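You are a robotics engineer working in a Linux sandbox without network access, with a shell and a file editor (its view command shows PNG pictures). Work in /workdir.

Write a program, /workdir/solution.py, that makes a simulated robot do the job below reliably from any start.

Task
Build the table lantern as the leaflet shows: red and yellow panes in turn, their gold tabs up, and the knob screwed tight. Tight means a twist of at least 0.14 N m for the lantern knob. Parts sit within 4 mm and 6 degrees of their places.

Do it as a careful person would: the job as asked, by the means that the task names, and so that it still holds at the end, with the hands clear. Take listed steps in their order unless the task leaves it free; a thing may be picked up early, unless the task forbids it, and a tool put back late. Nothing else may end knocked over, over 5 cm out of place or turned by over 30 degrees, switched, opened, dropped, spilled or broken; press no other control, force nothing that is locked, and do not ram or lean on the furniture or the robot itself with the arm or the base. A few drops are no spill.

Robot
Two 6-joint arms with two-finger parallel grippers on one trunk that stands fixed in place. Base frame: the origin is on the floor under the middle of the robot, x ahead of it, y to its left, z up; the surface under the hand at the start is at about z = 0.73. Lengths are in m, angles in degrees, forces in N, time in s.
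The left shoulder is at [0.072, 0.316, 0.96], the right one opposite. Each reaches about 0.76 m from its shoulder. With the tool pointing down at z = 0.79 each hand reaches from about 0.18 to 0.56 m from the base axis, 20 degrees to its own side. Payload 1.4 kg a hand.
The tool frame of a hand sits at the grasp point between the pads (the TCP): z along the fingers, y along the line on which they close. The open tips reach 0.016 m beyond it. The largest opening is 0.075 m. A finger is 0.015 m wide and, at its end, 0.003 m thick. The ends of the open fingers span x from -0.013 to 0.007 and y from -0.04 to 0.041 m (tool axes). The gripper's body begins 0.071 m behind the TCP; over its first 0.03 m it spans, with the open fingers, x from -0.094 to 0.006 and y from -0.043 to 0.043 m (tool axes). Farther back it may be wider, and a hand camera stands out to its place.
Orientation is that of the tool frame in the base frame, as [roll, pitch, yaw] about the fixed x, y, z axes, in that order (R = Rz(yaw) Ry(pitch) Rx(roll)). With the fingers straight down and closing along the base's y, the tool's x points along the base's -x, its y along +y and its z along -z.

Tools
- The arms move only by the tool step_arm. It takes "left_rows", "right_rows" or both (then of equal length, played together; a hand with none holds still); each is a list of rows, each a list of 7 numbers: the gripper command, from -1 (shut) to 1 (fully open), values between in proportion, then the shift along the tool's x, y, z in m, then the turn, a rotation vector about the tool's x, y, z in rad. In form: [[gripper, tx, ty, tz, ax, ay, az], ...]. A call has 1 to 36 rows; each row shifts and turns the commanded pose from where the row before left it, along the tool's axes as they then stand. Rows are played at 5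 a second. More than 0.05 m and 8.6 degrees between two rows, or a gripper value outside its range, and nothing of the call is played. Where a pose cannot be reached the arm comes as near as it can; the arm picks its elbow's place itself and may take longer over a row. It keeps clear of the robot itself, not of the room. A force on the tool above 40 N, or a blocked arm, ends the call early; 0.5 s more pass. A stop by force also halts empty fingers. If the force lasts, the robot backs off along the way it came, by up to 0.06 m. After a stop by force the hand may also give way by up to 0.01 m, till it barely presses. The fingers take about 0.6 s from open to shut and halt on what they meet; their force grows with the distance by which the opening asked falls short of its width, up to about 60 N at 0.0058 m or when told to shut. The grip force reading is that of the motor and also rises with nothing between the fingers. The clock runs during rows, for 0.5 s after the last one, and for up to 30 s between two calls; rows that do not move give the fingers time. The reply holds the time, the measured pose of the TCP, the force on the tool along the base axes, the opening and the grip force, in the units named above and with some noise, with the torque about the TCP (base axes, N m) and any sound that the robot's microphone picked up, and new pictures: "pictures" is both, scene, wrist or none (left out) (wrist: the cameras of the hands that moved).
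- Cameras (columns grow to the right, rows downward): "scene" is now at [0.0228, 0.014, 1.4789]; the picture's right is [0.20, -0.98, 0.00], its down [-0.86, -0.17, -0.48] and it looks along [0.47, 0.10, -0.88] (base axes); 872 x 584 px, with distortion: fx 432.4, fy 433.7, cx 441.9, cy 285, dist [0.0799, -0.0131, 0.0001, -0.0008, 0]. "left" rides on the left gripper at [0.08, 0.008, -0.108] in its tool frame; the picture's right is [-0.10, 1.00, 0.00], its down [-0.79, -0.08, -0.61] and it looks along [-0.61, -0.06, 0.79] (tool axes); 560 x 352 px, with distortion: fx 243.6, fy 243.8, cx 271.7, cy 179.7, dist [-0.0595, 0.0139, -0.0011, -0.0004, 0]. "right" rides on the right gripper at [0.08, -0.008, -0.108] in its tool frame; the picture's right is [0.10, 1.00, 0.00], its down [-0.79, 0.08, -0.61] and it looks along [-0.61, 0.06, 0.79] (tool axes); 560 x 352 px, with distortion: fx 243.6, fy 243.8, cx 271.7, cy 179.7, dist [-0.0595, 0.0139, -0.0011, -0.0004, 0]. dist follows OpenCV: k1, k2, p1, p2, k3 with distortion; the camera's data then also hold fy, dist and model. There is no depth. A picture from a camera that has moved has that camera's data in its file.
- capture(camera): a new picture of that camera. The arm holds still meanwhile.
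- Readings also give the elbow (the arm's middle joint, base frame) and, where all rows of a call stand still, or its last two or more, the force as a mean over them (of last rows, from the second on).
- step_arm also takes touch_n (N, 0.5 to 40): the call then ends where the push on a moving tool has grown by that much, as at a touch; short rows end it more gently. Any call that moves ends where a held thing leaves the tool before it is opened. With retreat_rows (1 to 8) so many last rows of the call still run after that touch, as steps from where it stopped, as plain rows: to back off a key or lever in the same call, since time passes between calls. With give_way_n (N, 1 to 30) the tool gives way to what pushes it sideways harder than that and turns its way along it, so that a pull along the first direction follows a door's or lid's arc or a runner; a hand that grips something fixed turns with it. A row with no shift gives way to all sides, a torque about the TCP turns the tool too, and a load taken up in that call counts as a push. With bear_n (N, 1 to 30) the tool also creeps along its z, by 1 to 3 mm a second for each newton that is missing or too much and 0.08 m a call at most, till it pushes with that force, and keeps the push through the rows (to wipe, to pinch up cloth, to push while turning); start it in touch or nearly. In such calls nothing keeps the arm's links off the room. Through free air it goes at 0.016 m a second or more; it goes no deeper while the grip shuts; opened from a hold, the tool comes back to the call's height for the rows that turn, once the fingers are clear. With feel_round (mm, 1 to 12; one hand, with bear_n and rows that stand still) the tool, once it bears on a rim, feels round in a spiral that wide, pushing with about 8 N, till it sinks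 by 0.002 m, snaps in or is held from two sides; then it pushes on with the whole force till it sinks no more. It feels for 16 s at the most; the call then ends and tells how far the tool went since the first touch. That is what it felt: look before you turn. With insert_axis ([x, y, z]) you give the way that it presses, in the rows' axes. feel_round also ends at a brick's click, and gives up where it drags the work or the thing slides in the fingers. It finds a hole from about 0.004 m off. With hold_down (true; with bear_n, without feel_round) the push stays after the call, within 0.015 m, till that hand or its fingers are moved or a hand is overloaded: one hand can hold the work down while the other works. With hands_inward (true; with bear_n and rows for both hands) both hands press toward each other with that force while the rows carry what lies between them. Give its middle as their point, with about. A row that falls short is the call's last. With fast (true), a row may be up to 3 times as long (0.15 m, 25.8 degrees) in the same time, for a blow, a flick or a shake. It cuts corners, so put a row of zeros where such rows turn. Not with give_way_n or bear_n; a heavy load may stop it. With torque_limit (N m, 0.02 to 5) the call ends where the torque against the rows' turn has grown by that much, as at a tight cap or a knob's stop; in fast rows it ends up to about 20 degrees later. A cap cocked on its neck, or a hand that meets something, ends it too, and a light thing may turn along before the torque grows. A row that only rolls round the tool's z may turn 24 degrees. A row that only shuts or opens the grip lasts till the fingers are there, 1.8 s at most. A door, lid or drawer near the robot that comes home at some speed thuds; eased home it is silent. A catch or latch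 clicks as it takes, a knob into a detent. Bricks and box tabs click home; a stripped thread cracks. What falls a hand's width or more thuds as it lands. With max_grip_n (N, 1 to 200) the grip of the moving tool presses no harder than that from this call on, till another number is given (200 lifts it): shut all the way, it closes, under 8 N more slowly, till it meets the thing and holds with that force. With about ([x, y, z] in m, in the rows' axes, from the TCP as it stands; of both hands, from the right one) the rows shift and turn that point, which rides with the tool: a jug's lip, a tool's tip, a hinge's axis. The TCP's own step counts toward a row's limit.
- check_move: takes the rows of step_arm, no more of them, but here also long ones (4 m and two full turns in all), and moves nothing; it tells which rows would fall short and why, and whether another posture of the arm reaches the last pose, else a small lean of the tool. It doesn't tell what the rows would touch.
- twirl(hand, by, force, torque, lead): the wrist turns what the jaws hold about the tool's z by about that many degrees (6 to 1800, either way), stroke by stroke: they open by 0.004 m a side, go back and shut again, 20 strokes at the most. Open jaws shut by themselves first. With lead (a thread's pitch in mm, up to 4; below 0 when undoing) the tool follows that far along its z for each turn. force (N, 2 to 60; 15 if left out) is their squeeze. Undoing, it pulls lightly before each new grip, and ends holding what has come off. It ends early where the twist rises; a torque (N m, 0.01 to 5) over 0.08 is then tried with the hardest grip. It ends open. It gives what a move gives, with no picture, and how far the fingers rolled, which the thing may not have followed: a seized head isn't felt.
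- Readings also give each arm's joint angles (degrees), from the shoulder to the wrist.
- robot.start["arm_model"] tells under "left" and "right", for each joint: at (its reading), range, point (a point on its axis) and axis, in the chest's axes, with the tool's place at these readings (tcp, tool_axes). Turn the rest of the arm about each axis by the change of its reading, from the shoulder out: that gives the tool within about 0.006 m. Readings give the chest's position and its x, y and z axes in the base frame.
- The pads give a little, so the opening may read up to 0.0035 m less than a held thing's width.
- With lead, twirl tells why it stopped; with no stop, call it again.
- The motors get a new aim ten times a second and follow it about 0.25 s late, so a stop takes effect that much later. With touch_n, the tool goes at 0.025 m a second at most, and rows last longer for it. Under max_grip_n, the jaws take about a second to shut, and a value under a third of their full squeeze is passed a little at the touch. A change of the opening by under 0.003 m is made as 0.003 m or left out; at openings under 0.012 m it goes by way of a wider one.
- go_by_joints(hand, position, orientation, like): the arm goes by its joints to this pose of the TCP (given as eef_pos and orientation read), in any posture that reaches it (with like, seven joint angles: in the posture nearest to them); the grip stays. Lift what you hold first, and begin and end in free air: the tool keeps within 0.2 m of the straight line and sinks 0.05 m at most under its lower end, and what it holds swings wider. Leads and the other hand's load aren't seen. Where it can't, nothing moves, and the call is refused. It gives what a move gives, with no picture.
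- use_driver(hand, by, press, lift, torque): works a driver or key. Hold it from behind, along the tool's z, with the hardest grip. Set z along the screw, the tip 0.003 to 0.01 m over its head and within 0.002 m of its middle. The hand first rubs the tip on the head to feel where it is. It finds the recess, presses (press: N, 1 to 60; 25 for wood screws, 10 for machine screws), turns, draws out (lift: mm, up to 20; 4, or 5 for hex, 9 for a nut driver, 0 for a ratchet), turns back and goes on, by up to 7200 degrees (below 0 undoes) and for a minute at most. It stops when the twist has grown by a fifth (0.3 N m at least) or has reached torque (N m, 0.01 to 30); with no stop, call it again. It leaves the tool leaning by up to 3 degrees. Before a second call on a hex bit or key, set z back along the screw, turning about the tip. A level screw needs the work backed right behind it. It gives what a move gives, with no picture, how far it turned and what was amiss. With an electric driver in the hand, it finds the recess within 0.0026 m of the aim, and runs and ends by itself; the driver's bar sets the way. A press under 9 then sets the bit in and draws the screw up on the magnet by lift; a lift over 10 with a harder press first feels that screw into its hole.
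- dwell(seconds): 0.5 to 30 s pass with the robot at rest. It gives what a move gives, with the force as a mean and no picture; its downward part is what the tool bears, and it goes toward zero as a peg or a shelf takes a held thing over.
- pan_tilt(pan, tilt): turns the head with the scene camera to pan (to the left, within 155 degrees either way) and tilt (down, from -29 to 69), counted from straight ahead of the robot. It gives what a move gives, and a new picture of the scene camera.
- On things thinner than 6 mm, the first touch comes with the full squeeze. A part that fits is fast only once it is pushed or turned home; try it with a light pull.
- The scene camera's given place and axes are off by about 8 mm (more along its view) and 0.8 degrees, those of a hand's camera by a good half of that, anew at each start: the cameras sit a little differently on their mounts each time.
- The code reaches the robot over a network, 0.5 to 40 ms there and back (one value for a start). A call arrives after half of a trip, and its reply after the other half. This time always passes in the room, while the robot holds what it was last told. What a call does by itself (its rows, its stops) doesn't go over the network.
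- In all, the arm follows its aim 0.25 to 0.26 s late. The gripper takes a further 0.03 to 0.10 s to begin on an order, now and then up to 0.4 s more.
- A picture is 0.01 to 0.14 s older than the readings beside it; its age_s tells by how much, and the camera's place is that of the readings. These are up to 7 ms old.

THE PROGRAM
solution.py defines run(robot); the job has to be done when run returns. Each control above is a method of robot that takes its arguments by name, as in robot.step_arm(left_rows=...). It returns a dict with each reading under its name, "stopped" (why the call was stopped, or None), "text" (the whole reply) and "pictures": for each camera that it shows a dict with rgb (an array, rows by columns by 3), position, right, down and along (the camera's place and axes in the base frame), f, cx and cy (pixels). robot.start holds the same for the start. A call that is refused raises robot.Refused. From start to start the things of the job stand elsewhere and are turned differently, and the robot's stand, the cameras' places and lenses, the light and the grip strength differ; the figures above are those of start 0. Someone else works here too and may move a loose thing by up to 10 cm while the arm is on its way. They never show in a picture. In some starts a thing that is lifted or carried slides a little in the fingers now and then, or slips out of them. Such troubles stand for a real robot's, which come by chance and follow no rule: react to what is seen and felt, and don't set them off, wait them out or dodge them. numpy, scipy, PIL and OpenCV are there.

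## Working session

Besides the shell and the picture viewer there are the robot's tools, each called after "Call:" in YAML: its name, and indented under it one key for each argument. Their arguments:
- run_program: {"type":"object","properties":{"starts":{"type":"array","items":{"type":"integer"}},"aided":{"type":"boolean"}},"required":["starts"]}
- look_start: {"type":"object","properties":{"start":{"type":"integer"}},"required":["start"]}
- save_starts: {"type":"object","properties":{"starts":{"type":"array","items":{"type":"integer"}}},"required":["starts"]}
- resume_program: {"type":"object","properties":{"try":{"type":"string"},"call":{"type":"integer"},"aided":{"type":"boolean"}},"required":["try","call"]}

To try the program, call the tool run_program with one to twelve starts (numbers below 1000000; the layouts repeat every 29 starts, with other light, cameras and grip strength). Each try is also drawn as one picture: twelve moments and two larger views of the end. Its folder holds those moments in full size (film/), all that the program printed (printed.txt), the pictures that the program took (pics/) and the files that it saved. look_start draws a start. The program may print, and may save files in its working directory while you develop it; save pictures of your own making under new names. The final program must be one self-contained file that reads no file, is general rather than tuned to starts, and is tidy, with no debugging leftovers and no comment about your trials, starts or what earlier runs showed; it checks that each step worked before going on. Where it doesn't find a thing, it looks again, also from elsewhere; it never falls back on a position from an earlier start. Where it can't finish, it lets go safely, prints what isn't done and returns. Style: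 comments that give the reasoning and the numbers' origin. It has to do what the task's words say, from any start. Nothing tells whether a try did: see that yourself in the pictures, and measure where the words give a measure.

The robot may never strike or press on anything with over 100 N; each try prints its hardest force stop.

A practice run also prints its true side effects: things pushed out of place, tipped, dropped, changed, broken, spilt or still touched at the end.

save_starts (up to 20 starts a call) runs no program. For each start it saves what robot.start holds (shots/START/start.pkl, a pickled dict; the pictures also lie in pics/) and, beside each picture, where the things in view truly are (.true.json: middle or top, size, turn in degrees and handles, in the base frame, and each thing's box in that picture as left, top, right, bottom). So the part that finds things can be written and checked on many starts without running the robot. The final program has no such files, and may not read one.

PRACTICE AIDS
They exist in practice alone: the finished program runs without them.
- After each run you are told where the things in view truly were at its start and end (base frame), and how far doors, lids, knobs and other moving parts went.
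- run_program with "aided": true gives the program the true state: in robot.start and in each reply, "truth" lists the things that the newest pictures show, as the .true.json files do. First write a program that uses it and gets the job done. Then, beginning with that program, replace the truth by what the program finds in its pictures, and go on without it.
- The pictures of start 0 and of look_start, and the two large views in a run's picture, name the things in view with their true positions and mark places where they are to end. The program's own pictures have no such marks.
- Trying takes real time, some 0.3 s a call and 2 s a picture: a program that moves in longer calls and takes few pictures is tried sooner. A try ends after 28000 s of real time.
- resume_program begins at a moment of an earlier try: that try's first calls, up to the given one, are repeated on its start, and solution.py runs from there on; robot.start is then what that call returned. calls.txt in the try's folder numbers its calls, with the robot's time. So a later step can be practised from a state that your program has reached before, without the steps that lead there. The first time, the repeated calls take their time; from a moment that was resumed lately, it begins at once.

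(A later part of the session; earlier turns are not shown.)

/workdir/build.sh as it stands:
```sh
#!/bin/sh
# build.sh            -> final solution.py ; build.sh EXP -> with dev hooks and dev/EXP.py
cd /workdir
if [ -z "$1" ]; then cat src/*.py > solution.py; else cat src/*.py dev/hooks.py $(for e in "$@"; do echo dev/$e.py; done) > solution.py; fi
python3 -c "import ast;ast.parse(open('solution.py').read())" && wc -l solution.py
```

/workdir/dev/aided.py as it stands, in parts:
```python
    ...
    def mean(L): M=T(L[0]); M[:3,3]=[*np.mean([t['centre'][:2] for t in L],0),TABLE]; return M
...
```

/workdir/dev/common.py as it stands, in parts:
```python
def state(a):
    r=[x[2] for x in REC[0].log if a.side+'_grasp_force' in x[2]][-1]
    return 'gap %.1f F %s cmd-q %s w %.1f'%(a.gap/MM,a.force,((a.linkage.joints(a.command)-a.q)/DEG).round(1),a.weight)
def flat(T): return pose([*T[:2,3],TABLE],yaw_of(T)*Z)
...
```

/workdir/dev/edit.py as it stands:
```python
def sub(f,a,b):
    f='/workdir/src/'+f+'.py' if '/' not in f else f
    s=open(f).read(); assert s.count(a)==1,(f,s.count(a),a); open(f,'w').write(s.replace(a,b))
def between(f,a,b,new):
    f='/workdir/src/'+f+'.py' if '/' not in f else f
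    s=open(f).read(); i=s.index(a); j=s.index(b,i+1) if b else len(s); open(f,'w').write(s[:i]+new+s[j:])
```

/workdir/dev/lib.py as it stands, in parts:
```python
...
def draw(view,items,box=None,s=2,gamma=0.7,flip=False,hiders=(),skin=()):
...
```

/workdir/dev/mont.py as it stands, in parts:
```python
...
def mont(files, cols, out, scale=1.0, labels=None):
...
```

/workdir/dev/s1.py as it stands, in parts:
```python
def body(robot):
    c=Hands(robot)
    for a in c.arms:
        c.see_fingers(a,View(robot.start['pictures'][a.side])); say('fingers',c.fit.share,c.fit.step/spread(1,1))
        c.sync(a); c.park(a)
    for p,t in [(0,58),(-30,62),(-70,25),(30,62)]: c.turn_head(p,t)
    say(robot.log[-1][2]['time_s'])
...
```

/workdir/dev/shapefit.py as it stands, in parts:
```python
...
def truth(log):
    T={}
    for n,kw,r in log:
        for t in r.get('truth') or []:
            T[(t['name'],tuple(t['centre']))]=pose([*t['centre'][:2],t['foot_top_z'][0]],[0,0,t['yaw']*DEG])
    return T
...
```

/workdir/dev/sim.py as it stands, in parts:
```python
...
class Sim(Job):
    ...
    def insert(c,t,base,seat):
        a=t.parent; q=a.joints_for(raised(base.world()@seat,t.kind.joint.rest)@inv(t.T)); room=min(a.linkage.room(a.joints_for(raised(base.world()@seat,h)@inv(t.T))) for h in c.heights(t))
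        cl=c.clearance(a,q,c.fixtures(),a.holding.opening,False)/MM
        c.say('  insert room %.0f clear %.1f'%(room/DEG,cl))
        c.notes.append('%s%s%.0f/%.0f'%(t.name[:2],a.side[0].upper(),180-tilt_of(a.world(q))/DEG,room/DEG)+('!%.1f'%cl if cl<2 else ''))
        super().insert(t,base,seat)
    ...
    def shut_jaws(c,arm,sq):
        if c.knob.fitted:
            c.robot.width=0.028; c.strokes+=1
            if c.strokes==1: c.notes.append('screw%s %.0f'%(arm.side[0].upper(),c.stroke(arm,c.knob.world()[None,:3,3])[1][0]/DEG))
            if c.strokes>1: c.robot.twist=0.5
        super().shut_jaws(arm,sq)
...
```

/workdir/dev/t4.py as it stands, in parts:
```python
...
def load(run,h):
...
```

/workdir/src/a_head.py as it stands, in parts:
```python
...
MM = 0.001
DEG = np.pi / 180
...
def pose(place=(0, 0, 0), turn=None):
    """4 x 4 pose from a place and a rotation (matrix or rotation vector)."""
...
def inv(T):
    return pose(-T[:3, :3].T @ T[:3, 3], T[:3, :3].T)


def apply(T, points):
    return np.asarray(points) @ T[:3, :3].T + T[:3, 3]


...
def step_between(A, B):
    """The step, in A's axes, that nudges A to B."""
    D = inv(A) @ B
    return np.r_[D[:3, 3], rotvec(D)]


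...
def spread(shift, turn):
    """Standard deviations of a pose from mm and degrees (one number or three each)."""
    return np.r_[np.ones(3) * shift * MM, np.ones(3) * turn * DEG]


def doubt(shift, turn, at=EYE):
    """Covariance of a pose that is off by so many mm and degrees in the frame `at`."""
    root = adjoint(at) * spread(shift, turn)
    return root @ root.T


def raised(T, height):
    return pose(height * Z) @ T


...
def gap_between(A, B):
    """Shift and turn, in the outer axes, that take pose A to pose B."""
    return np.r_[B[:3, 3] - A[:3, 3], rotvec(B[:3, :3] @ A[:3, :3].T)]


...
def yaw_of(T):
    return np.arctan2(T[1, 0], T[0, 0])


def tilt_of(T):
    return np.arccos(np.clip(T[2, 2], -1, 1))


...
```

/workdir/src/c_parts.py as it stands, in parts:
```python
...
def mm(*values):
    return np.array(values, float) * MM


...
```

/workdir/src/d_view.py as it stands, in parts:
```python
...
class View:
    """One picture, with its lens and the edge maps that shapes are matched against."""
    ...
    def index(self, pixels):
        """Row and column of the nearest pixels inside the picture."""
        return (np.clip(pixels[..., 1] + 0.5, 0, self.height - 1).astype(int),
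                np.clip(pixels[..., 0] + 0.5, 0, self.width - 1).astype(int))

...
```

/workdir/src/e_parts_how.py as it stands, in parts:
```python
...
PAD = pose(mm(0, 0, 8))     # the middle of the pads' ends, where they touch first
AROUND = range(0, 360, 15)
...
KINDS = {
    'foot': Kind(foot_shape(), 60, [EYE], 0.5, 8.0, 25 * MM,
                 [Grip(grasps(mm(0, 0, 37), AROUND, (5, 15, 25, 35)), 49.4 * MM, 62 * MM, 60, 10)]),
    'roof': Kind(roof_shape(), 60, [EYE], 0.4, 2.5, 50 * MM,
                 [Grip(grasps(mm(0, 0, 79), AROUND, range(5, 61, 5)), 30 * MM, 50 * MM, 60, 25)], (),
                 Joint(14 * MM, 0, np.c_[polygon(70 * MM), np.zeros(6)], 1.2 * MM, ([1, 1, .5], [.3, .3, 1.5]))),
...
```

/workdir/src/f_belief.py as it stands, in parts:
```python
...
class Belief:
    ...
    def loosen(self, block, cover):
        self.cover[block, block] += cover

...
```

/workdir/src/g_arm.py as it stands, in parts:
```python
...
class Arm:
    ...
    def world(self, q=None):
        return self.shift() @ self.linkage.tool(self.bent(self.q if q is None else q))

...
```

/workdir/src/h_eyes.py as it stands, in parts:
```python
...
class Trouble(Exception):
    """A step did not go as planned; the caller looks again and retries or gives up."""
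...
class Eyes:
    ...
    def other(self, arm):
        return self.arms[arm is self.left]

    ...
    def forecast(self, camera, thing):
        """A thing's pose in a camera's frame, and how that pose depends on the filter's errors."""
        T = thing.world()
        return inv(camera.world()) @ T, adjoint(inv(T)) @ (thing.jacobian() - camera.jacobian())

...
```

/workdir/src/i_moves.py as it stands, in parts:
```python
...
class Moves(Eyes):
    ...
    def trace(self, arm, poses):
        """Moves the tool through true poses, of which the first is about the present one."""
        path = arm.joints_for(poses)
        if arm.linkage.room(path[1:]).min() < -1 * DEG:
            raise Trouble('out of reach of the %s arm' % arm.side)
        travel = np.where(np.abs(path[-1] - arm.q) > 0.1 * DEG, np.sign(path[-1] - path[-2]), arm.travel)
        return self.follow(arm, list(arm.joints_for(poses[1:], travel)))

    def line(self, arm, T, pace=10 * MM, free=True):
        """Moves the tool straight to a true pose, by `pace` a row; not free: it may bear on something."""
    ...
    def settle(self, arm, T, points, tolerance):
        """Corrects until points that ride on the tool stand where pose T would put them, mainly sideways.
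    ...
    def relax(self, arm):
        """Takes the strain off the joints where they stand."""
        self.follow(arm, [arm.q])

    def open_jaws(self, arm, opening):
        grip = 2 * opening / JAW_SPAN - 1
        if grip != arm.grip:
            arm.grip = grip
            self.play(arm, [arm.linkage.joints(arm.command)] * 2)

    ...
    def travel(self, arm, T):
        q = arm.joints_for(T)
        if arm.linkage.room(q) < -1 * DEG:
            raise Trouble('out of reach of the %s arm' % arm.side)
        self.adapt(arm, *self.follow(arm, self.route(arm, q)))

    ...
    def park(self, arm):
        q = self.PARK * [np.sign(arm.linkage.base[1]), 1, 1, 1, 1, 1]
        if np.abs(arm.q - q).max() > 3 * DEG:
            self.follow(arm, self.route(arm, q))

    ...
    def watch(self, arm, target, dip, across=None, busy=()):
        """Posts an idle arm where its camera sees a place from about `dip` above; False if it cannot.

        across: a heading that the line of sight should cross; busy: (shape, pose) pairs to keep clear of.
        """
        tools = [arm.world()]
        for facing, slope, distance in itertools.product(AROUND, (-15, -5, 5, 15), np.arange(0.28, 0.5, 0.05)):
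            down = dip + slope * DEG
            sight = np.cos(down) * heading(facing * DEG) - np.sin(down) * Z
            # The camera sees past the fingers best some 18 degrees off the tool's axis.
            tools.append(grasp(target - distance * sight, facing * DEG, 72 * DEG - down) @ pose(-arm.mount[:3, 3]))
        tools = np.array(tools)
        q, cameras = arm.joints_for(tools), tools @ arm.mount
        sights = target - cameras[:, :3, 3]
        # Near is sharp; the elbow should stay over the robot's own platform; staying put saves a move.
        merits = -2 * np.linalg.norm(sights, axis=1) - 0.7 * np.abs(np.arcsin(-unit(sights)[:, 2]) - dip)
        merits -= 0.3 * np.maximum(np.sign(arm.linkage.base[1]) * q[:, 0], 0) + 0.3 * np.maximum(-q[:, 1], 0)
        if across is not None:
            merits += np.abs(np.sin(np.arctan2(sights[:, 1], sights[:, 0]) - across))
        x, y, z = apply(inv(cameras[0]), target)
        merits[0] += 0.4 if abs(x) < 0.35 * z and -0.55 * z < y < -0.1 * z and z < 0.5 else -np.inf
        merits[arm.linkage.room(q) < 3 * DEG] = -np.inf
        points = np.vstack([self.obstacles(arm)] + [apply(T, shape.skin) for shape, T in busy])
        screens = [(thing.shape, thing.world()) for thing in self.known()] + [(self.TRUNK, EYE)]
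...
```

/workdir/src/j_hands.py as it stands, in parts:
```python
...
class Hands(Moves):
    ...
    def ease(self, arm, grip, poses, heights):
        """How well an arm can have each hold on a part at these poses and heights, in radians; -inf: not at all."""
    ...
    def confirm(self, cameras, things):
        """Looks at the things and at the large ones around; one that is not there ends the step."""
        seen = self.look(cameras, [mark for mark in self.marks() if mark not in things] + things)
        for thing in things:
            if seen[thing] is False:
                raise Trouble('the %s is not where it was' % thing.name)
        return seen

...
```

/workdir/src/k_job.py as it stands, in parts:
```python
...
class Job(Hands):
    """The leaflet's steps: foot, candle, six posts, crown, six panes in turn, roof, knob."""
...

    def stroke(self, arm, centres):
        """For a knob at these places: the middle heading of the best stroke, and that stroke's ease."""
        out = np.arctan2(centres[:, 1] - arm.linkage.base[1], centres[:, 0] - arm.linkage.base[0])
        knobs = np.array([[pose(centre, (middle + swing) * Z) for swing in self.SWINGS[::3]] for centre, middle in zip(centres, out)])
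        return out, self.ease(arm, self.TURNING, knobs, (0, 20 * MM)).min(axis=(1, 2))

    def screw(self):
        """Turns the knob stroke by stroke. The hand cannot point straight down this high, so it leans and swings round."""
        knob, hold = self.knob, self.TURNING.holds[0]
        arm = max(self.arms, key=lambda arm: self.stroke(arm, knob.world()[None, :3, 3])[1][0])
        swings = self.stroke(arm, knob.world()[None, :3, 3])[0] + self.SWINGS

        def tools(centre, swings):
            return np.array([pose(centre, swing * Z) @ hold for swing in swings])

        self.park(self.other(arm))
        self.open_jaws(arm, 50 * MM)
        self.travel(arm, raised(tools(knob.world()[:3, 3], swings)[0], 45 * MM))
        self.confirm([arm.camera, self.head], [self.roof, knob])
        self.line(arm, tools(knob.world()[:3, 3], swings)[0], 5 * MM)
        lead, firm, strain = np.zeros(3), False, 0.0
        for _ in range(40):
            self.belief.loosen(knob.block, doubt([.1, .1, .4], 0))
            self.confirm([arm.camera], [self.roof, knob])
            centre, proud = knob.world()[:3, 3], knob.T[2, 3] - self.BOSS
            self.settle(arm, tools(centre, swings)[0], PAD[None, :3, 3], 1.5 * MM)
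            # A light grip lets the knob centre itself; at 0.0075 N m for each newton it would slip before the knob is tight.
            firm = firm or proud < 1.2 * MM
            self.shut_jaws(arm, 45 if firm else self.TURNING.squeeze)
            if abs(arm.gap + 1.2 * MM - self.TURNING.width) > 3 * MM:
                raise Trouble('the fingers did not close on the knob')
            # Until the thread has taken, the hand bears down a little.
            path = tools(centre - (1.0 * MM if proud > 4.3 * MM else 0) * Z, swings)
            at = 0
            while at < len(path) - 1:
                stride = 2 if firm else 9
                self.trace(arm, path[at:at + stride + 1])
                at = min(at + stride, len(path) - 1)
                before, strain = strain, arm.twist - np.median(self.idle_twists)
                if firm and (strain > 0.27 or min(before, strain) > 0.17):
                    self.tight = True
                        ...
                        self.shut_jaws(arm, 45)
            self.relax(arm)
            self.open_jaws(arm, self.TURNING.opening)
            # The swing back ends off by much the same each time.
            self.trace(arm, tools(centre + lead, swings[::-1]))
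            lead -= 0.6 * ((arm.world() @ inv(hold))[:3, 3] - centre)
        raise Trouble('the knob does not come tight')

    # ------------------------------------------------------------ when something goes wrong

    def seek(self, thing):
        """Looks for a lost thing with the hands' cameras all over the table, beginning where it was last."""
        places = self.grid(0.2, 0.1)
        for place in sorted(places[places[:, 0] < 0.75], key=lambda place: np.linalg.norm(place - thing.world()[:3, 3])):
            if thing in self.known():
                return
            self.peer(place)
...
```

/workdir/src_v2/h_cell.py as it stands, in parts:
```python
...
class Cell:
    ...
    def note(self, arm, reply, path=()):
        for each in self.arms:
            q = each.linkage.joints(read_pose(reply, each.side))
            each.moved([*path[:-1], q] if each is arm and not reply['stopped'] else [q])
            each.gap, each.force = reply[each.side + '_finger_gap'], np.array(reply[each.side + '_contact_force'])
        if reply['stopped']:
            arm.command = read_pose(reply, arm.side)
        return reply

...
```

```bash
cd /workdir && cat dev/sim.py dev/hooks.py dev/ov.py dev/lib.py dev/w1.py dev/edit.py; ls dev runs view | head -150
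```

```text
# kinematic dry run of the job's planning with perfect eyes
import sys; sys.path.insert(0,'/workdir/dev')
from lib import *
import traceback
V=int(os.environ.get('V',0))
class Bot:
    class Refused(Exception): pass
    def __init__(s,start):
        s.start=start; s.T={k:read_pose(start,k) for k in('left','right')}; s.gap={k:0.075 for k in s.T}; s.t=0; s.n=0; s.pics=0; s.twist=0.1; s.worst=(1,'')
    def reply(s):
        r={'stopped':None,'text':''}; s.n+=1
        for k,T in s.T.items():
            r[k+'_eef_pos']=T[:3,3]; r[k+'_orientation']=Rotation.from_matrix(T[:3,:3]).as_euler('xyz',degrees=True); r[k+'_finger_gap']=s.gap[k]; r[k+'_wrist_torque']=[0,0,s.twist]
        return r
    def go_by_joints(s,**k): return s.reply()
    def step_arm(s,**kw):
        for k in s.T:
            for row in kw.get(k+'_rows',[]):
                assert np.linalg.norm(row[1:4])<=0.05 and np.linalg.norm(row[4:])<=8.6*DEG
                s.T[k]=nudge(s.T[k],np.array(row[1:])); s.t+=0.2
                if row[0]>-1: s.gap[k]=(row[0]+1)/2*0.075
                elif 'max_grip_n' in kw: s.gap[k]=s.width-0.0012
        s.t+=0.5
        return s.reply()
Arm.sag=lambda s,q:np.zeros(6)
class Sim(Job):
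    def __init__(c,s):
        super().__init__(Bot(shot(s))); c.s=s; c.notes=[]; c.strokes=0
        for a in c.arms: a.lead*=0; a.errors*=0
    def reveal(c):
        F=pickle.load(open('/workdir/view/found/%d.pkl'%c.s,'rb')); c.table=F[0][2]
        for t,(n,lost,T) in zip(c.things,F[1:]):
            if lost: T=pose([0.19,0.06,TABLE],90*DEG*Z)@lying(14,18)
            if t.parent is None: t.lay(T,1,1)
        for p,y in zip(c.panes,(0,1,1,0,0,1)): p.tints=[y]
    def find_table(c): c.reveal()
    def adapt(c,*a): pass
    def see_fingers(c,*a): pass
    def picture(c,cam): c.robot.pics+=1
    def survey(c,*a): pass
    def find(c,*a): return True
    def locate(c,v,t): return True
    def take(c,t,plan):
        c.robot.width=plan.grip.width; T=t.world()@plan.hold
        c.say('take',t.name,plan.arm.side,'w%.0f'%(plan.grip.width/MM),'tilt %.0f'%(180-tilt_of(T)/DEG),'room %.0f'%(plan.arm.linkage.room(plan.arm.joints_for(T))/DEG),'clear %.1f'%(c.clearance(plan.arm,plan.arm.joints_for(T),c.fixtures(t),plan.grip.opening)/MM))
        super().take(t,plan)
    def say(c,*a):
        if V: print('   %4.0fs cpu %3.0f'%(c.robot.t,time.process_time()-c.t0),*a,flush=True)
    def insert(c,t,base,seat):
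        a=t.parent; q=a.joints_for(raised(base.world()@seat,t.kind.joint.rest)@inv(t.T)); room=min(a.linkage.room(a.joints_for(raised(base.world()@seat,h)@inv(t.T))) for h in c.heights(t))
        cl=c.clearance(a,q,c.fixtures(),a.holding.opening,False)/MM
        c.say('  insert room %.0f clear %.1f'%(room/DEG,cl))
        c.notes.append('%s%s%.0f/%.0f'%(t.name[:2],a.side[0].upper(),180-tilt_of(a.world(q))/DEG,room/DEG)+('!%.1f'%cl if cl<2 else ''))
        super().insert(t,base,seat)
    def put_down(c,t,goal):
        c.notes.append('[%s->%s]'%(t.name,(goal[:2,3]/MM).round().astype(int))); c.say('  put down',goal[:3,3]); super().put_down(t,goal)
    def watch(c,arm,*a,**k):
        q=arm.q; r=super().watch(arm,*a,**k)
        if not r: c.notes.append('(blind)')
        if not r or np.abs(arm.q-q).max()>0.01: c.say('  watch',arm.side,r,(arm.q/DEG).round(),'d %.2f'%np.linalg.norm(arm.camera.world()[:3,3]-a[0]))
        return r
    def convenience(c,feet):
        r=super().convenience(feet)
        if len(feet)==1: c.notes.append('foot%s conv %.1f'%((feet[0,:2,3]/MM).round().astype(int),r[0]/DEG))
        else: c.notes.append('best %.1f of %d'%(r.max()/DEG,len(r)))
        return r
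    def shut_jaws(c,arm,sq):
        if c.knob.fitted:
            c.robot.width=0.028; c.strokes+=1
            if c.strokes==1: c.notes.append('screw%s %.0f'%(arm.side[0].upper(),c.stroke(arm,c.knob.world()[None,:3,3])[1][0]/DEG))
            if c.strokes>1: c.robot.twist=0.5
        super().shut_jaws(arm,sq)
if __name__=='__main__':
  for s in map(int,sys.argv[1:]):
    c=Sim(s); c.t0=time.process_time()
    try: c.build(); c.finish()
    except Trouble as e: c.notes.append('GAVE UP %s %s'%(e,c.undone()))
    print(s,'sim %.0f cpu %.0f calls %d pics %d'%(c.robot.t,time.process_time()-c.t0,c.robot.n,c.robot.pics),' '.join(c.notes),flush=True)

# ======== development hooks (never part of the final program)
import pickle, time, os, sys, traceback
np.set_printoptions(precision=2,suppress=True,linewidth=170)
class Rec:
    def __init__(s,robot): s._r=robot; s.start=robot.start; s.Refused=robot.Refused; s.log=[('start',{},robot.start)]; s.n=0
    def __getattr__(s,name):
        if name.startswith('_'): raise AttributeError(name)
        def call(**kw):
            s.n+=1
            try: r=getattr(s._r,name)(**kw)
            except s.Refused as e: say('REFUSED',name,str(e)[:300]); raise
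            s.log.append((name,kw,{**r,'_n':s.n,'pictures':{c:{k:v for k,v in p.items() if k!='rgb'} for c,p in (r.get('pictures') or {}).items()}}))
            if r.get('stopped'): say('   STOPPED',name,r['stopped'])
            if 'sound' in r['text']: say('   SOUND',[l for l in r['text'].split('\n') if 'sound' in l])
            return r
        return call
REC=[None]; LOGF=[None]; T0=time.time()
def say(*a):
    if LOGF[0] is None: LOGF[0]=open('dev.txt','w')
    print('[%d]'%(REC[0].n if REC[0] else 0),*a,file=LOGF[0],flush=True)
_match=Cell.match; _picture=Cell.picture; OBS=[]
def match(self,view,camera,thing):
    T0,J=self.forecast(camera,thing); D=J@self.belief.cover@J.T; hid=self.hiders(camera,thing); self.fit=None
    r=_match(self,view,camera,thing); f=self.fit
    if f is not None:
        say('   see',camera.name,thing.name,r,'share %.2f len %d b %.2f'%(f.share,f.length,getattr(f,'bias',0)),'step',(f.step/spread(1,1)).round(1),'sd',(np.sqrt(np.diag(D))/spread(1,1)).round(1))
        OBS.append(dict(n=REC[0].n,cam=camera.name,name=thing.name,T0=T0,T=f.pose(),doubt=D,ok=r,share=f.share,camT=camera.world(),slip=thing.slip,
            others=[(t.name,inv(camera.world())@t.world()) for t in self.things if t is not thing and not t.lost],
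            arms=[(a.side,a.gap,[inv(camera.world())@T for sh,T in a.bodies()]) for a in self.arms]))
    return r
Cell.match=match
class _P(pickle.Pickler):
    def persistent_id(s,o):
        if isinstance(o,Rec): return 'robot'
        if isinstance(o,type) and globals().get(o.__name__) is o: return 'class:'+o.__name__
        if isinstance(o,View): return 'none'
def checkpoint(job,name):
    with open('cp_%s.pkl'%name,'wb') as f: _P(f).dump((REC[0].n,job))
    say('CHECKPOINT',name)
def restore(path):
    class U(pickle.Unpickler):
        def persistent_load(s,p): return REC[0] if p=='robot' else None if p=='none' else globals()[p[6:]]
    n,job=U(open(path,'rb')).load()
    if REC[0]: REC[0].n=n
    return job
def harness(body):
    def run(robot):
        REC[0]=Rec(robot); LOGF[0]=None; OBS.clear(); t=time.time(); c=time.process_time()
        try: body(REC[0])
        except Exception: say(traceback.format_exc()); print(traceback.format_exc()[-600:])
        finally:
            say('END real %.0f s, cpu %.0f s'%(time.time()-t,time.process_time()-c))
            pickle.dump(REC[0].log,open('log.pkl','wb')); pickle.dump(OBS,open('obs.pkl','wb'))
    return run
def mmv(v): return (np.asarray(v)/MM).round(1)
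def show(T): return '%s yaw %.1f tilt %.1f'%(mmv(T[:3,3]),yaw_of(T)/DEG,tilt_of(T)/DEG)
# overlay of the observations of a run: python3 dev/ov.py RUN N [scale] -> view/ov.png
import sys; sys.path.insert(0,'/workdir/dev')
from lib import *
SH=dict(foot=foot_shape,crown=crown_shape,candle=candle_shape,post=post_shape,stand=stand_shape,pane=pane_shape,rack=rack_shape,roof=roof_shape,knob=knob_shape)
def pics_of(run):
    """call number -> picture file stem, in order of the log"""
    log=pickle.load(open(run+'/log.pkl','rb')); files=sorted(glob.glob(run+'/pics/*.png'))
    out={}
    byc={c:[f for f in files if f.endswith('_'+c+'.png') and not os.path.basename(f).startswith('000')] for c in ('left','right','scene')}
    seq={c:[] for c in byc}
    for name,kw,r in log[1:]:
        for c,p in (r.get('pictures') or {}).items(): seq[c].append((r.get('_n'),p))
    for c in byc:
        for (n,p),f in zip(seq[c][::-1],byc[c][::-1]): out[n]=(f,p)
    return out
def view_of(f,p): return View({**p,'rgb':cv2.imread(f)[...,::-1]})
if __name__=='__main__':
    run=glob.glob('/workdir/runs/'+sys.argv[1]+'*')[0]; P=pics_of(run); obs=pickle.load(open(run+'/obs.pkl','rb'))
    ims=[]; s=int(os.environ.get('S',2))
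    for n in map(int,sys.argv[2:]):
        v=view_of(*P[n]); items=[(SH[o['name'].split()[-1]](),o['T']) for o in obs if o['n']==n]
        ims.append(draw(v,items,s=s,flip='scene' not in P[n][0]))
    mont(ims,2 if len(ims)>1 else 1,'/workdir/view/ov.png',labels=sys.argv[2:])
import sys,pickle,glob,json,os,time
sys.path.insert(0,'/workdir/dev')
SRC=sorted(glob.glob('/workdir/src/*.py'))
for f in SRC: exec(compile(open(f).read(),f,'exec'))
from mont import mont
np.set_printoptions(precision=4,suppress=True,linewidth=190)
def draw(view,items,box=None,s=2,gamma=0.7,flip=False,hiders=(),skin=()):
    img=(255*view.rgb**gamma).astype('uint8')[...,::-1]
    x0,y0,x1,y1=box if box is not None else (0,0,view.width,view.height); x0=max(int(x0),0);y0=max(int(y0),0);x1=int(x1);y1=int(y1)
    img=cv2.resize(img[y0:y1,x0:x1],None,fx=s,fy=s,interpolation=cv2.INTER_CUBIC)
    def dots(P,c):
        for u in (view.project(P)-[x0,y0]+0.5)*s-0.5: cv2.circle(img,(int(round(u[0]*8)),int(round(u[1]*8))),7 if s>2 else 3,c,-1,cv2.LINE_AA,3)
    for i,(sh,T) in enumerate(items):
        p,t=visible_edges(view,sh,T,[(a,b,-0.0003) for j,(a,b) in enumerate(items) if j!=i]+list(hiders))
        dots(apply(T,p),[(0,255,0),(255,255,0),(255,0,255)][i%3])
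    for sh,T in skin:
        P=apply(T,sh.skin); dots(P[P[:,2]>0.03],(0,255,255))
    return img[::-1,::-1].copy() if flip else img
def shot(s): return pickle.load(open(f'/workdir/shots/{s}/start.pkl','rb'))
def shot_truth(s): return json.load(open(glob.glob(f'/workdir/shots/{s}/pics/*scene.true.json')[0]))['things']
import sys; sys.path.insert(0,'/workdir/dev')
from sim import *
c=Sim(int(sys.argv[1])); c.reveal(); a=c.left
target=c.foot.world()[:3,3]+0.29*Z
for roll in (0,30,-30,60,-60):
  out=[]
  for f in range(-150,60,15):
    ok=[]
    for dip in (0,10,20,30,40):
        for d in (0.23,0.28,0.33,0.38,0.43):
            down=dip*DEG; sight=np.cos(down)*heading(f*DEG)-np.sin(down)*Z
            T=pose(target,roll*DEG*sight)@grasp(-d*sight,f*DEG,72*DEG-down)@pose(-a.mount[:3,3])
            if a.linkage.room(a.joints_for(T))>3*DEG: ok.append(d)
    out.append('%d:%d(%.2f)'%(f,len(ok),max(ok+[0])))
  print(roll,*out)
def sub(f,a,b):
    f='/workdir/src/'+f+'.py' if '/' not in f else f
    s=open(f).read(); assert s.count(a)==1,(f,s.count(a),a); open(f,'w').write(s.replace(a,b))
def between(f,a,b,new):
    f='/workdir/src/'+f+'.py' if '/' not in f else f
    s=open(f).read(); i=s.index(a); j=s.index(b,i+1) if b else len(s); open(f,'w').write(s[:i]+new+s[j:])
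dev:
aided.py
base.py
cal.py
cmp.py
common.py
crop.py
d1.py
d2.py
d3.py
e1.py
e10.py
e11.py
e12.py
e13.py
e14.py
e2.py
e3.py
e4.py
e5.py
e6.py
e7.py
e8.py
e9.py
edit.py
f1.py
f2.py
f3.py
f4.py
fake.py
fric.py
heads.pkl
hooks.py
kin.py
lib.py
models.py
mont.py
ov.py
p1.py
p2.py
p3.py
pnp_004_start4.pkl
pnp_005_start27.pkl
pnp_005_start28.pkl
r1.py
r2.py
r3.py
r4.py
r5.py
r6.py
r7.py
r8.py
s1.py
shapefit.py
sim.py
surv.py
t1.pkl
t1.py
t10.py
t2.py
t3.py
t4.py
t5.py
t6.py
t7.py
t8.py
t9.py
top.py
tri.py
w1.py

runs:
002_start1
004_start4
005_start27
005_start28
006_start27
007_start27
008_start27
009_start27
010_start27
011_start27
012_start27
013_start27
014_start27
015_start27
016_start27
017_start27
018_start27
019_start27
020_start27
021_start27
022_start27
023_start27
024_start0
024_start1
024_start2
024_start3
024_start4
024_start5
025_start10
025_start11
025_start12
025_start13
025_start14
025_start15
025_start16
025_start17
025_start6
025_start7
025_start8
025_start9
026_start18
026_start19
026_start20
026_start21
026_start22
026_start23
026_start24
026_start25
026_start26
026_start27
026_start28

view:
a.png
b.png
found
m.png
m0.png
m12.png
m18.png
m6.png
ov.png
```

```bash
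cd /workdir && cat dev/cmp.py dev/aided.py dev/mont.py | head -80; python3 -c "
import json,glob
t=json.load(open(glob.glob('shots/27/pics/*scene.true.json')[0]))
for x in t['things']: print({k:v for k,v in x.items() if k!='box'})
" | cut -c1-260; ls runs/026_start27 runs/023_start27; du -sh runs
```

```text
# compare estimated poses with the truth in an aided run: python3 dev/cmp.py RUN name from to
import sys; sys.path.insert(0,'/workdir/dev')
from lib import *
run=glob.glob('/workdir/runs/'+sys.argv[1]+'*')[0]; name=sys.argv[2]; a,b=int(sys.argv[3]),int(sys.argv[4])
log={r.get('_n'):r for n,kw,r in pickle.load(open(run+'/log.pkl','rb'))[1:]}
H=dict(post=70.5,pane=76.5,crown=6,foot=20,candle=47,roof=49.5,knob=19)[name]
np.set_printoptions(precision=1)
for o in pickle.load(open(run+'/obs.pkl','rb')):
    if o['name']==name and a<=o['n']<=b:
        W=o['camT']@o['T']; m=apply(W,mm(0,0,H)); ts=[t for t in log[o['n']].get('truth',[]) if name in t['name']]
        if not ts: continue
        t=min(ts,key=lambda t:np.linalg.norm(t['centre']-m))
        print(o['n'],o['cam'],o['ok'],'%.2f'%o['share'],'est',m/MM,'lean',W[:2,2]/DEG,'| est-truth',(m-t['centre'])/MM,'tilt',t['tilt'],'z',t['foot_top_z'],'yaw',t['yaw'])
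def from_truth(c,truth):
    def T(t): return pose([*t['centre'][:2],t['foot_top_z'][0]],t['yaw']*DEG*Z)
    def add(name,shape,parent,T,sigma,slip=FIXED):
        t=Thing(c.belief,name,shape); t.put(parent,T,sigma,slip); c.things.append(t); return t
    g=lambda n:[t for t in truth if n in t['name']]
    rest=doubt([2,2,.15],[.05,.05,1]); slip=doubt([4,4,0],[0,0,3])
    c.foot=add('foot',foot_shape(),None,T(g('foot')[0]),rest,slip); c.crown=add('crown',crown_shape(),None,T(g('crown')[0]),rest,slip)
    c.roof=add('roof',roof_shape(),None,T(g('roof')[0]),rest,slip); c.candle=add('candle',candle_shape(),None,T(g('candle')[0]),doubt([2,2,.15],[.05,.05,0]),doubt([4,4,0],0))
    def mean(L): M=T(L[0]); M[:3,3]=[*np.mean([t['centre'][:2] for t in L],0),TABLE]; return M
    c.stand=add('stand',stand_shape(),None,mean(g('post')),rest,slip); c.rack=add('rack',rack_shape(),None,mean(g('pane')),rest,slip)
    c.posts=[add('post',post_shape(),c.stand,at,doubt([.4,.4,.3],[.5,.5,0])) for at in COLLARS]
    c.panes=[add('pane',pane_shape(),c.rack,at,doubt([1,.5,.3],[1,.3,.5])) for at in BAYS]
    for p in c.panes: p.colour=min(g('pane'),key=lambda t:np.linalg.norm(t['centre'][:2]-p.world()[:2,3]))['name'][0]
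def begin(robot):
    c=Hands(robot)
    for a in c.arms:
        c.see_fingers(a,View(robot.start['pictures'][a.side])); say('fingers',c.fit.share,c.fit.step/spread(1,1))
        c.sync(a); say(robot.log[-1][2]['text'][:200].replace('\n',' | '))
        c.park(a)
    v=c.turn_head(0,58); from_truth(c,robot.log[-1][2]['truth'])
    for t in c.things: c.match(v,c.head,t)
    say('head',step_between(v.read,c.head.T)/spread(1,1))
    return c
import sys, cv2, numpy as np
def mont(files, cols, out, scale=1.0, labels=None):
    ims=[cv2.imread(f) if isinstance(f,str) else f for f in files]
    h=max(i.shape[0] for i in ims); w=max(i.shape[1] for i in ims)
    rows=(len(ims)+cols-1)//cols
    M=np.zeros((rows*h,cols*w,3),np.uint8)
    for k,i in enumerate(ims):
        r,c=divmod(k,cols); M[r*h:r*h+i.shape[0],c*w:c*w+i.shape[1]]=i
        if labels: cv2.putText(M,str(labels[k]),(c*w+5,r*h+25),0,0.8,(0,255,0),2)
    if scale!=1: M=cv2.resize(M,None,fx=scale,fy=scale,interpolation=cv2.INTER_AREA if scale<1 else cv2.INTER_CUBIC)
    cv2.imwrite(out,M)
if __name__=='__main__':
    mont(sys.argv[4:],int(sys.argv[1]),sys.argv[3],float(sys.argv[2]))
{'name': 'lantern foot', 'centre': [0.399, 0.136, 0.75], 'size': [0.224, 0.194, 0.04], 'yaw': -92.0, 'tilt': 0, 'foot_top_z': [0.73, 0.77]}
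{'name': 'battery candle', 'centre': [0.544, 0.077, 0.777], 'size': [0.038, 0.038, 0.094], 'yaw': 3.0, 'tilt': 0, 'foot_top_z': [0.73, 0.824]}
{'name': 'lantern post', 'centre': [0.305, 0.367, 0.82], 'size': [0.016, 0.016, 0.141], 'yaw': -163.0, 'tilt': 0, 'foot_top_z': [0.75, 0.891]}
{'name': 'lantern post', 'centre': [0.358, 0.383, 0.82], 'size': [0.016, 0.016, 0.141], 'yaw': -163.0, 'tilt': 0, 'foot_top_z': [0.75, 0.891]}
{'name': 'lantern post', 'centre': [0.41, 0.4, 0.82], 'size': [0.016, 0.016, 0.141], 'yaw': -163.0, 'tilt': 0, 'foot_top_z': [0.75, 0.891]}
{'name': 'lantern post', 'centre': [0.321, 0.315, 0.82], 'size': [0.016, 0.016, 0.141], 'yaw': -163.0, 'tilt': 0, 'foot_top_z': [0.75, 0.891]}
{'name': 'lantern post', 'centre': [0.374, 0.332, 0.82], 'size': [0.016, 0.016, 0.141], 'yaw': -163.0, 'tilt': 0, 'foot_top_z': [0.75, 0.891]}
{'name': 'lantern post', 'centre': [0.426, 0.348, 0.82], 'size': [0.016, 0.016, 0.141], 'yaw': -163.0, 'tilt': 0, 'foot_top_z': [0.75, 0.891]}
{'name': 'fish pane', 'centre': [0.336, 0.507, 0.82], 'size': [0.06, 0.005, 0.153], 'yaw': -94.0, 'tilt': 1, 'foot_top_z': [0.744, 0.897]}
{'name': 'blossom pane', 'centre': [0.384, 0.504, 0.82], 'size': [0.06, 0.005, 0.153], 'yaw': -94.0, 'tilt': 1, 'foot_top_z': [0.744, 0.897]}
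{'name': 'fish pane', 'centre': [0.483, 0.497, 0.82], 'size': [0.06, 0.005, 0.153], 'yaw': -94.0, 'tilt': 1, 'foot_top_z': [0.744, 0.897]}
{'name': 'blossom pane', 'centre': [0.436, 0.5, 0.82], 'size': [0.06, 0.005, 0.153], 'yaw': -94.0, 'tilt': 1, 'foot_top_z': [0.744, 0.897]}
{'name': 'fish pane', 'centre': [0.533, 0.494, 0.82], 'size': [0.06, 0.005, 0.153], 'yaw': -94.0, 'tilt': 1, 'foot_top_z': [0.744, 0.897]}
{'name': 'blossom pane', 'centre': [0.583, 0.491, 0.82], 'size': [0.06, 0.005, 0.153], 'yaw': -94.0, 'tilt': 1, 'foot_top_z': [0.744, 0.897]}
{'name': 'crown frame', 'centre': [0.34, -0.144, 0.736], 'size': [0.192, 0.169, 0.012], 'yaw': -71.0, 'tilt': 0, 'foot_top_z': [0.73, 0.742]}
{'name': 'lantern roof', 'centre': [0.583, -0.159, 0.779], 'size': [0.216, 0.187, 0.099], 'yaw': -6.0, 'tilt': 0, 'foot_top_z': [0.73, 0.829]}
runs/023_start27:
calls.txt
dev.txt
film
film.png
log.pkl
obs.pkl
pics
printed.txt
solution.py

runs/026_start27:
calls.txt
dev.txt
film
film.png
log.pkl
obs.pkl
pics
printed.txt
solution.py
992M	runs
```

```bash
cd /workdir && cat > /tmp/e.py <<'EOF'
import sys; sys.path.insert(0,'/workdir/dev')
from edit import *
between('k_job','    def stroke(self, arm, centres):','    # ------------------------------------------------------------ when something goes wrong','''    def stroke(self, arm, centres):
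        """For a knob at these places: the heading in the middle of a stroke, and the ease of that stroke."""
        out = np.arctan2(centres[:, 1] - arm.linkage.base[1], centres[:, 0] - arm.linkage.base[0])
        stops = [(0, swing) for swing in self.SWINGS[::3]] + [(KINDS['knob'].rise, 0)]
        knobs = np.array([[pose(centre + height * Z, (middle + swing) * Z) for height, swing in stops] for centre, middle in zip(centres, out)])
        return out, self.ease(arm, self.TURNING, knobs, [0]).min(axis=(1, 2))

    def screw(self):
        """Turns the knob stroke by stroke. The hand cannot point straight down this high, so it leans and swings round."""
        knob, hold = self.knob, self.TURNING.holds[0]
        arm = max(self.arms, key=lambda arm: self.stroke(arm, knob.world()[None, :3, 3])[1][0])
        middle, = self.stroke(arm, knob.world()[None, :3, 3])[0]
        at, lead = len(self.SWINGS) // 2, np.zeros(3)

        def tools(shift=0 * Z):
            return np.array([pose(knob.world()[:3, 3] + shift, (middle + swing) * Z) @ hold for swing in self.SWINGS])

        self.park(self.other(arm))
        self.open_jaws(arm, 50 * MM)
        self.travel(arm, tools(knob.kind.rise * Z)[at])
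        self.confirm([arm.camera, self.head], [self.roof, knob])
        self.line(arm, tools()[at], 5 * MM)
        for _ in range(40):
            # The swing back ends off by much the same each time.
            self.trace(arm, tools(lead)[at::-1])
            lead -= 0.6 * (arm.world() @ inv(hold) - knob.world())[:3, 3]
            self.belief.loosen(knob.block, doubt([.1, .1, .4], 0))
            self.confirm([arm.camera], [self.roof, knob])
            self.settle(arm, tools()[0], PAD[None, :3, 3], 1.5 * MM)
            # Until the thread has taken, the hand bears down a little.
            proud = knob.T[2, 3] - self.BOSS
            at = self.turn(arm, tools(-1 * MM * (proud > 4.3 * MM) * Z), proud < 1.2 * MM)
            self.relax(arm)
            self.open_jaws(arm, self.TURNING.opening)
            if self.tight:
                self.trace(arm, tools()[np.linspace(at, len(self.SWINGS) // 2, 10).round().astype(int)])
                self.line(arm, raised(arm.world(), knob.kind.rise), 5 * MM)
                return
        raise Trouble('the knob does not come tight')

    def turn(self, arm, path, firm):
        """Grips the knob and leads the hand along the path until the knob is tight; returns how far it got.

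        A light grip lets the knob centre itself, but at 0.0075 N m for each newton it would slip before
        the knob is tight. So near the end the grip is firm, and the twist is felt every few degrees.
        """
        self.shut_jaws(arm, 45 if firm else self.TURNING.squeeze)
        if abs(arm.gap + 1.2 * MM - self.TURNING.width) > 3 * MM:
            raise Trouble('the fingers did not close on the knob')
        at, strain = 0, 0.0
        while at < len(path) - 1 and not self.tight:
            stretch = path[at:at + (3 if firm else 10)]
            self.trace(arm, stretch)
            at += len(stretch) - 1
            before, strain = strain, arm.twist - np.median(self.idle_twists)
            self.tight = firm and (strain > 0.27 or min(before, strain) > 0.17)
            if not firm:
                self.idle_twists.append(arm.twist)
                if strain > 0.08:
                    firm = True
                    self.shut_jaws(arm, 45)
        return at

''')
sub('i_moves',"itertools.product(AROUND, (-15, -5, 5, 15), np.arange(0.28, 0.5, 0.05))","itertools.product(AROUND, (-25, -15, -5, 5, 15), np.arange(0.23, 0.5, 0.05))")
sub('i_moves',"merits = -2 * np.linalg.norm(sights, axis=1) - 0.7","merits = -2 * np.abs(np.linalg.norm(sights, axis=1) - 0.27) - 0.7")
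EOF
python3 /tmp/e.py && cat > dev/hooks.py <<'EOF'


# ======== development hooks (never part of the final program)
import pickle, time, os, sys, traceback
np.set_printoptions(precision=2,suppress=True,linewidth=170)
class Rec:
    def __init__(s,robot): s._r=robot; s.start=robot.start; s.Refused=robot.Refused; s.log=[('start',{},robot.start)]; s.n=0; s.t=0; s.truth={}
    def __getattr__(s,name):
        if name.startswith('_'): raise AttributeError(name)
        def call(**kw):
            s.n+=1
            try: r=getattr(s._r,name)(**kw)
            except s.Refused as e: say('REFUSED',name,str(e)[:300]); raise
            s.t=r.get('time_s',s.t)
            s.log.append((name,kw,{**r,'_n':s.n,'pictures':{c:{k:v for k,v in p.items() if k!='rgb'} for c,p in (r.get('pictures') or {}).items()}}))
            if r.get('pictures'): s.truth[s.n]=r.get('truth',[])
            if r.get('stopped'): say('   STOPPED',name,r['stopped'])
            if 'sound' in r['text']: say('   SOUND',[l for l in r['text'].split('\n') if 'sound' in l])
            return r
        return call
REC=[None]; LOGF=[None]; DEPTH=[0]; CPS=[]
def say(*a):
    if LOGF[0] is None: LOGF[0]=open('dev.txt','w')
    print('[%d %.0fs]'%((REC[0].n,REC[0].t) if REC[0] else (0,0)),*a,file=LOGF[0],flush=True)
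def mmv(v): return (np.asarray(v)/MM).round(1)
def show(T): return '%s yaw %.1f tilt %.1f'%(mmv(T[:3,3]),yaw_of(T)/DEG,tilt_of(T)/DEG)
def label(job,t): return t.name+(str(job.things.index(t)%6) if t.name in('pane','post') else '')
def brief(job,a):
    if isinstance(a,Part): return label(job,a)
    if isinstance(a,Arm): return a.side
    if isinstance(a,Thing): return a.name
    if isinstance(a,Plan): return 'plan(%s w%.0f)'%(a.arm.side,a.grip.width/MM)
    if isinstance(a,np.ndarray): return show(a) if a.shape==(4,4) else str(mmv(a)) if a.shape==(3,) else '.'
    if isinstance(a,list): return '['+' '.join(brief(job,x) for x in a[:7] if isinstance(x,Thing))+']'
    if isinstance(a,float): return '%.4g'%a
    return str(a)[:20] if isinstance(a,(int,bool,np.bool_,type(None))) else '.'
def traced(name,after=None):
    f=getattr(Job,name)
    def g(job,*a,**k):
        say('  '*DEPTH[0]+'>',name,*[brief(job,x) for x in a]); DEPTH[0]+=1
        try: r=f(job,*a,**k)
        except Trouble as e:
            if not getattr(e,'said',0): say('TROUBLE in',name,e); e.said=1
            raise
        finally: DEPTH[0]-=1
        if after: say('  '*DEPTH[0]+'<',name,after(job,r,*a))
        return r
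    setattr(Job,name,g)
def _rel(job,r,thing,base,seat): return '%s rel %s'%(r,(step_between(base.world()@seat,thing.world())/spread(1,1)).round(1))
for _n in 'get_ready place_foot shunt add_one screw withdraw recover finish take let_go put_down park peer'.split(): traced(_n)
traced('insert',_rel); traced('sink',_rel)
traced('watch',lambda job,r,arm,target,*a:'%s q %s d %.2f'%(r,(arm.q/DEG).round(),np.linalg.norm(arm.camera.world()[:3,3]-target)))
traced('find',lambda job,r,v,c,t:'%s %s'%(r,show(t.world())))
traced('turn',lambda job,r,arm,*a:'at %d proud %.1f gap %.1f twist %.2f idle %.2f tight %s'%(r,(job.knob.T[2,3]-job.BOSS)/MM,arm.gap/MM,arm.twist,np.median(job.idle_twists),job.tight))
def _settle(job,arm,T,points,tol,f=Job.settle):
    n=REC[0].n; a=mmv((apply(T,points)-apply(arm.world(),points)).mean(axis=0)); f(job,arm,T,points,tol); m=apply(T,points)-apply(arm.world(),points)
    say('  '*DEPTH[0]+'settle',a,'->',mmv(m.mean(axis=0)),'max %.1f'%(np.abs(m[:,:2]).max()/MM),'in',REC[0].n-n)
Job.settle=_settle
def _shut(job,arm,sq,f=Job.shut_jaws): f(job,arm,sq); say('  '*DEPTH[0]+'shut',sq,'gap %.1f'%(arm.gap/MM))
Job.shut_jaws=_shut
def _line(job,arm,T,*a,f=Job.line,**k):
    f(job,arm,T,*a,**k); r=REC[0].log[-1][2]
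    say('  '*DEPTH[0]+'line to',mmv(T[:3,3]),'miss',(gap_between(T,arm.world())/spread(1,1)).round(1),'F',np.round(r[arm.side+'_contact_force']),'w %.1f gap %.1f'%(arm.weight,arm.gap/MM))
Job.line=_line
def _pic(job,camera,f=Job.picture):
    v=f(job,camera); v.n=REC[0].n; return v
Job.picture=_pic
OBS=[]; MID=dict(post=70.5,pane=76.5,crown=6,foot=20,candle=47,roof=49.5)
def _match(job,view,camera,things,share,*a,f=Job.match,**k):
    T0,J=job.forecast(camera,things[0]); sd=np.sqrt(np.diag(J@job.belief.cover@J.T)); fit=f(job,view,camera,things,share,*a,**k)
    n=getattr(view,'n',REC[0].n)
    if fit.length:
        OBS.append(dict(n=n,cam=camera.name,names=[label(job,t) for t in things],rel=[inv(things[0].world())@t.world() for t in things],T0=T0,T=fit.pose(),share=fit.share,length=fit.length,sd=sd,camT=camera.world(),finding='guess' in k))
        if len(things)>1 and 'guess' not in k: say('       orient',camera.name,'share %.2f len %d'%(fit.share,fit.length),(fit.step/spread(1,1)).round(1))
    return fit
Job.match=_match
def _locate(job,views,thing,f=Job.locate):
    k=len(OBS); before=thing.world(); r=f(job,views,thing); obs=OBS[k:]; err=''
    if obs:
        ts=[t for c,v in views for t in REC[0].truth.get(getattr(v,'n',REC[0].n),[]) if thing.name in t['name']]
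        if ts and thing.name in MID:
            m=apply(thing.world(),mm(0,0,MID[thing.name])); t=min(ts,key=lambda t:np.linalg.norm(t['centre']-m)); err='| est-true %s'%mmv(m-t['centre'])
        say('       see',label(job,thing),r,' '.join('%s#%d %.2f/%d'%(o['cam'][0],o['n'],o['share'],o['length']) for o in obs),'d',(gap_between(before,thing.world())/spread(1,1)).round(1),err)
    return r
Job.locate=_locate
_SHARED={id(v):('kind',k) for k,v in KINDS.items()}; _SHARED.update({id(v.shape):('shape',k) for k,v in KINDS.items()})
class _P(pickle.Pickler):
    def persistent_id(s,o):
        if isinstance(o,Rec): return 'robot'
        if isinstance(o,type) and globals().get(o.__name__) is o: return 'class:'+o.__name__
        if id(o) in _SHARED: return '%s:%s'%_SHARED[id(o)]
def dump():
    pickle.dump(REC[0].log,open('log.pkl','wb')); pickle.dump(OBS,open('obs.pkl','wb')); pickle.dump(dict(CPS),open('cps.pkl','wb'))
def checkpoint(job):
    import io,zlib
    f=io.BytesIO(); _P(f).dump(job); CPS.append((REC[0].n,zlib.compress(f.getvalue()))); say('CHECKPOINT',REC[0].n,'cpu %.0f'%time.process_time())
def restore(run,n):
    import io,zlib
    class U(pickle.Unpickler):
        def persistent_load(s,p):
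            if p=='robot': return REC[0]
            k,v=p.split(':'); return globals()[v] if k=='class' else KINDS[v] if k=='kind' else KINDS[v].shape
    job=U(io.BytesIO(zlib.decompress(pickle.load(open('/workdir/runs/%s/cps.pkl'%run,'rb'))[n]))).load()
    if REC[0]: REC[0].n=n
    return job
def _attempt(job,*a,f=Job.attempt): checkpoint(job); return f(job,*a)
Job.attempt=_attempt
def harness(body):
    def run(robot):
        REC[0]=Rec(robot); LOGF[0]=None; OBS.clear(); CPS.clear(); DEPTH[0]=0; t=time.time(); c=time.process_time()
        try: body(REC[0])
        except Exception: say(traceback.format_exc()); print(traceback.format_exc()[-600:])
        finally:
            say('END real %.0f s, cpu %.0f s'%(time.time()-t,time.process_time()-c)); dump()
    return run
EOF
cat > dev/full.py <<'EOF'
run=harness(run)
EOF
cat > dev/ov.py <<'EOF'
# overlay of the observations of a run: python3 dev/ov.py RUN N... -> view/ov.png  (S=scale, RAW=1 no overlay, PRE=1 forecasts, C=cols)
import sys; sys.path.insert(0,'/workdir/dev')
from lib import *
def rundir(r): return sorted(glob.glob('/workdir/runs/'+r+('' if '_' in r else '*')))[0]
def pics_of(run):
    log=pickle.load(open(run+'/log.pkl','rb')); files=sorted(glob.glob(run+'/pics/*.png'),key=lambda f:int(os.path.basename(f).split('_')[0]))
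    out={}
    byc={c:[f for f in files if f.endswith('_'+c+'.png') and not os.path.basename(f).startswith('000')] for c in ('left','right','scene')}
    seq={c:[] for c in byc}
    for name,kw,r in log[1:]:
        for c,p in (r.get('pictures') or {}).items(): seq[c].append((r.get('_n'),p))
    for c in byc:
        for (n,p),f in zip(seq[c][::-1],byc[c][::-1]): out[n]=(f,p)
    return out
def view_of(f,p): return View({**p,'rgb':cv2.imread(f)[...,::-1]})
if __name__=='__main__':
    run=rundir(sys.argv[1]); P=pics_of(run); obs=pickle.load(open(run+'/obs.pkl','rb'))
    ims=[]; s=float(os.environ.get('S',1.5))
    for n in map(int,sys.argv[2:]):
        v=view_of(*P[n]); last={}
        for o in obs:
            if o['n']==n and (len(o['names'])==1 and not o['finding'] or os.environ.get('ALL')):
                for nm,rel in zip(o['names'],o['rel']): last[nm]=o['T0' if os.environ.get('PRE') else 'T']@rel
        items=[] if os.environ.get('RAW') else [(KINDS[k.rstrip('0123456789')].shape,T) for k,T in last.items()]
        box=eval(os.environ.get('BOX','None'))
        ims.append(draw(v,items,box=box,s=s,flip='scene' not in P[n][0]))
    mont(ims,int(os.environ.get('C',2 if len(ims)>1 else 1)),'/workdir/view/ov.png',labels=sys.argv[2:])
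EOF
export OMP_NUM_THREADS=1 OPENBLAS_NUM_THREADS=1; (python3 dev/sim.py 2 > /tmp/s2.txt 2>&1 &) ; python3 dev/sim.py 8; sleep 5; cat /tmp/s2.txt
```

```text
8 sim 681 cpu 48 calls 322 pics 249 foot[469  90] conv 9.5 caL35/32 poL30/18 poL25/19 poL25/20 poL25/29 poL25/30 poL25/34 crR20/9 paL35/17 paL35/15 paL30/18 paL30/14 paL45/14 paL45/13 roR50/20 knR50/19 screwL 14
2 sim 705 cpu 53 calls 323 pics 249 foot[441  35] conv 10.4 caR40/29 poL30/17 poL25/19 poL25/19 poL25/29 poL25/29 poL25/33 crR20/19 paL35/16 paL35/16 paL30/16 paL35/20 paL45/13 paL45/13 roR35/18 (blind) (blind) knR45/12 screwL 13
```

```bash
cd /workdir && cat > dev/few.py <<'EOF'
def _recover(job,f=Job.recover):
    job.nrec=getattr(job,'nrec',0)+1
    if job.nrec>2: raise RuntimeError('too many troubles')
    f(job)
Job.recover=_recover
EOF
./build.sh few full; export OMP_NUM_THREADS=1 OPENBLAS_NUM_THREADS=1; (nice python3 dev/sim.py 13 14 15 16 17 18 19 20 21 22 23 24 25 26 28 > /tmp/sim_b.txt 2>&1 &)
```

```text
2213 solution.py
```

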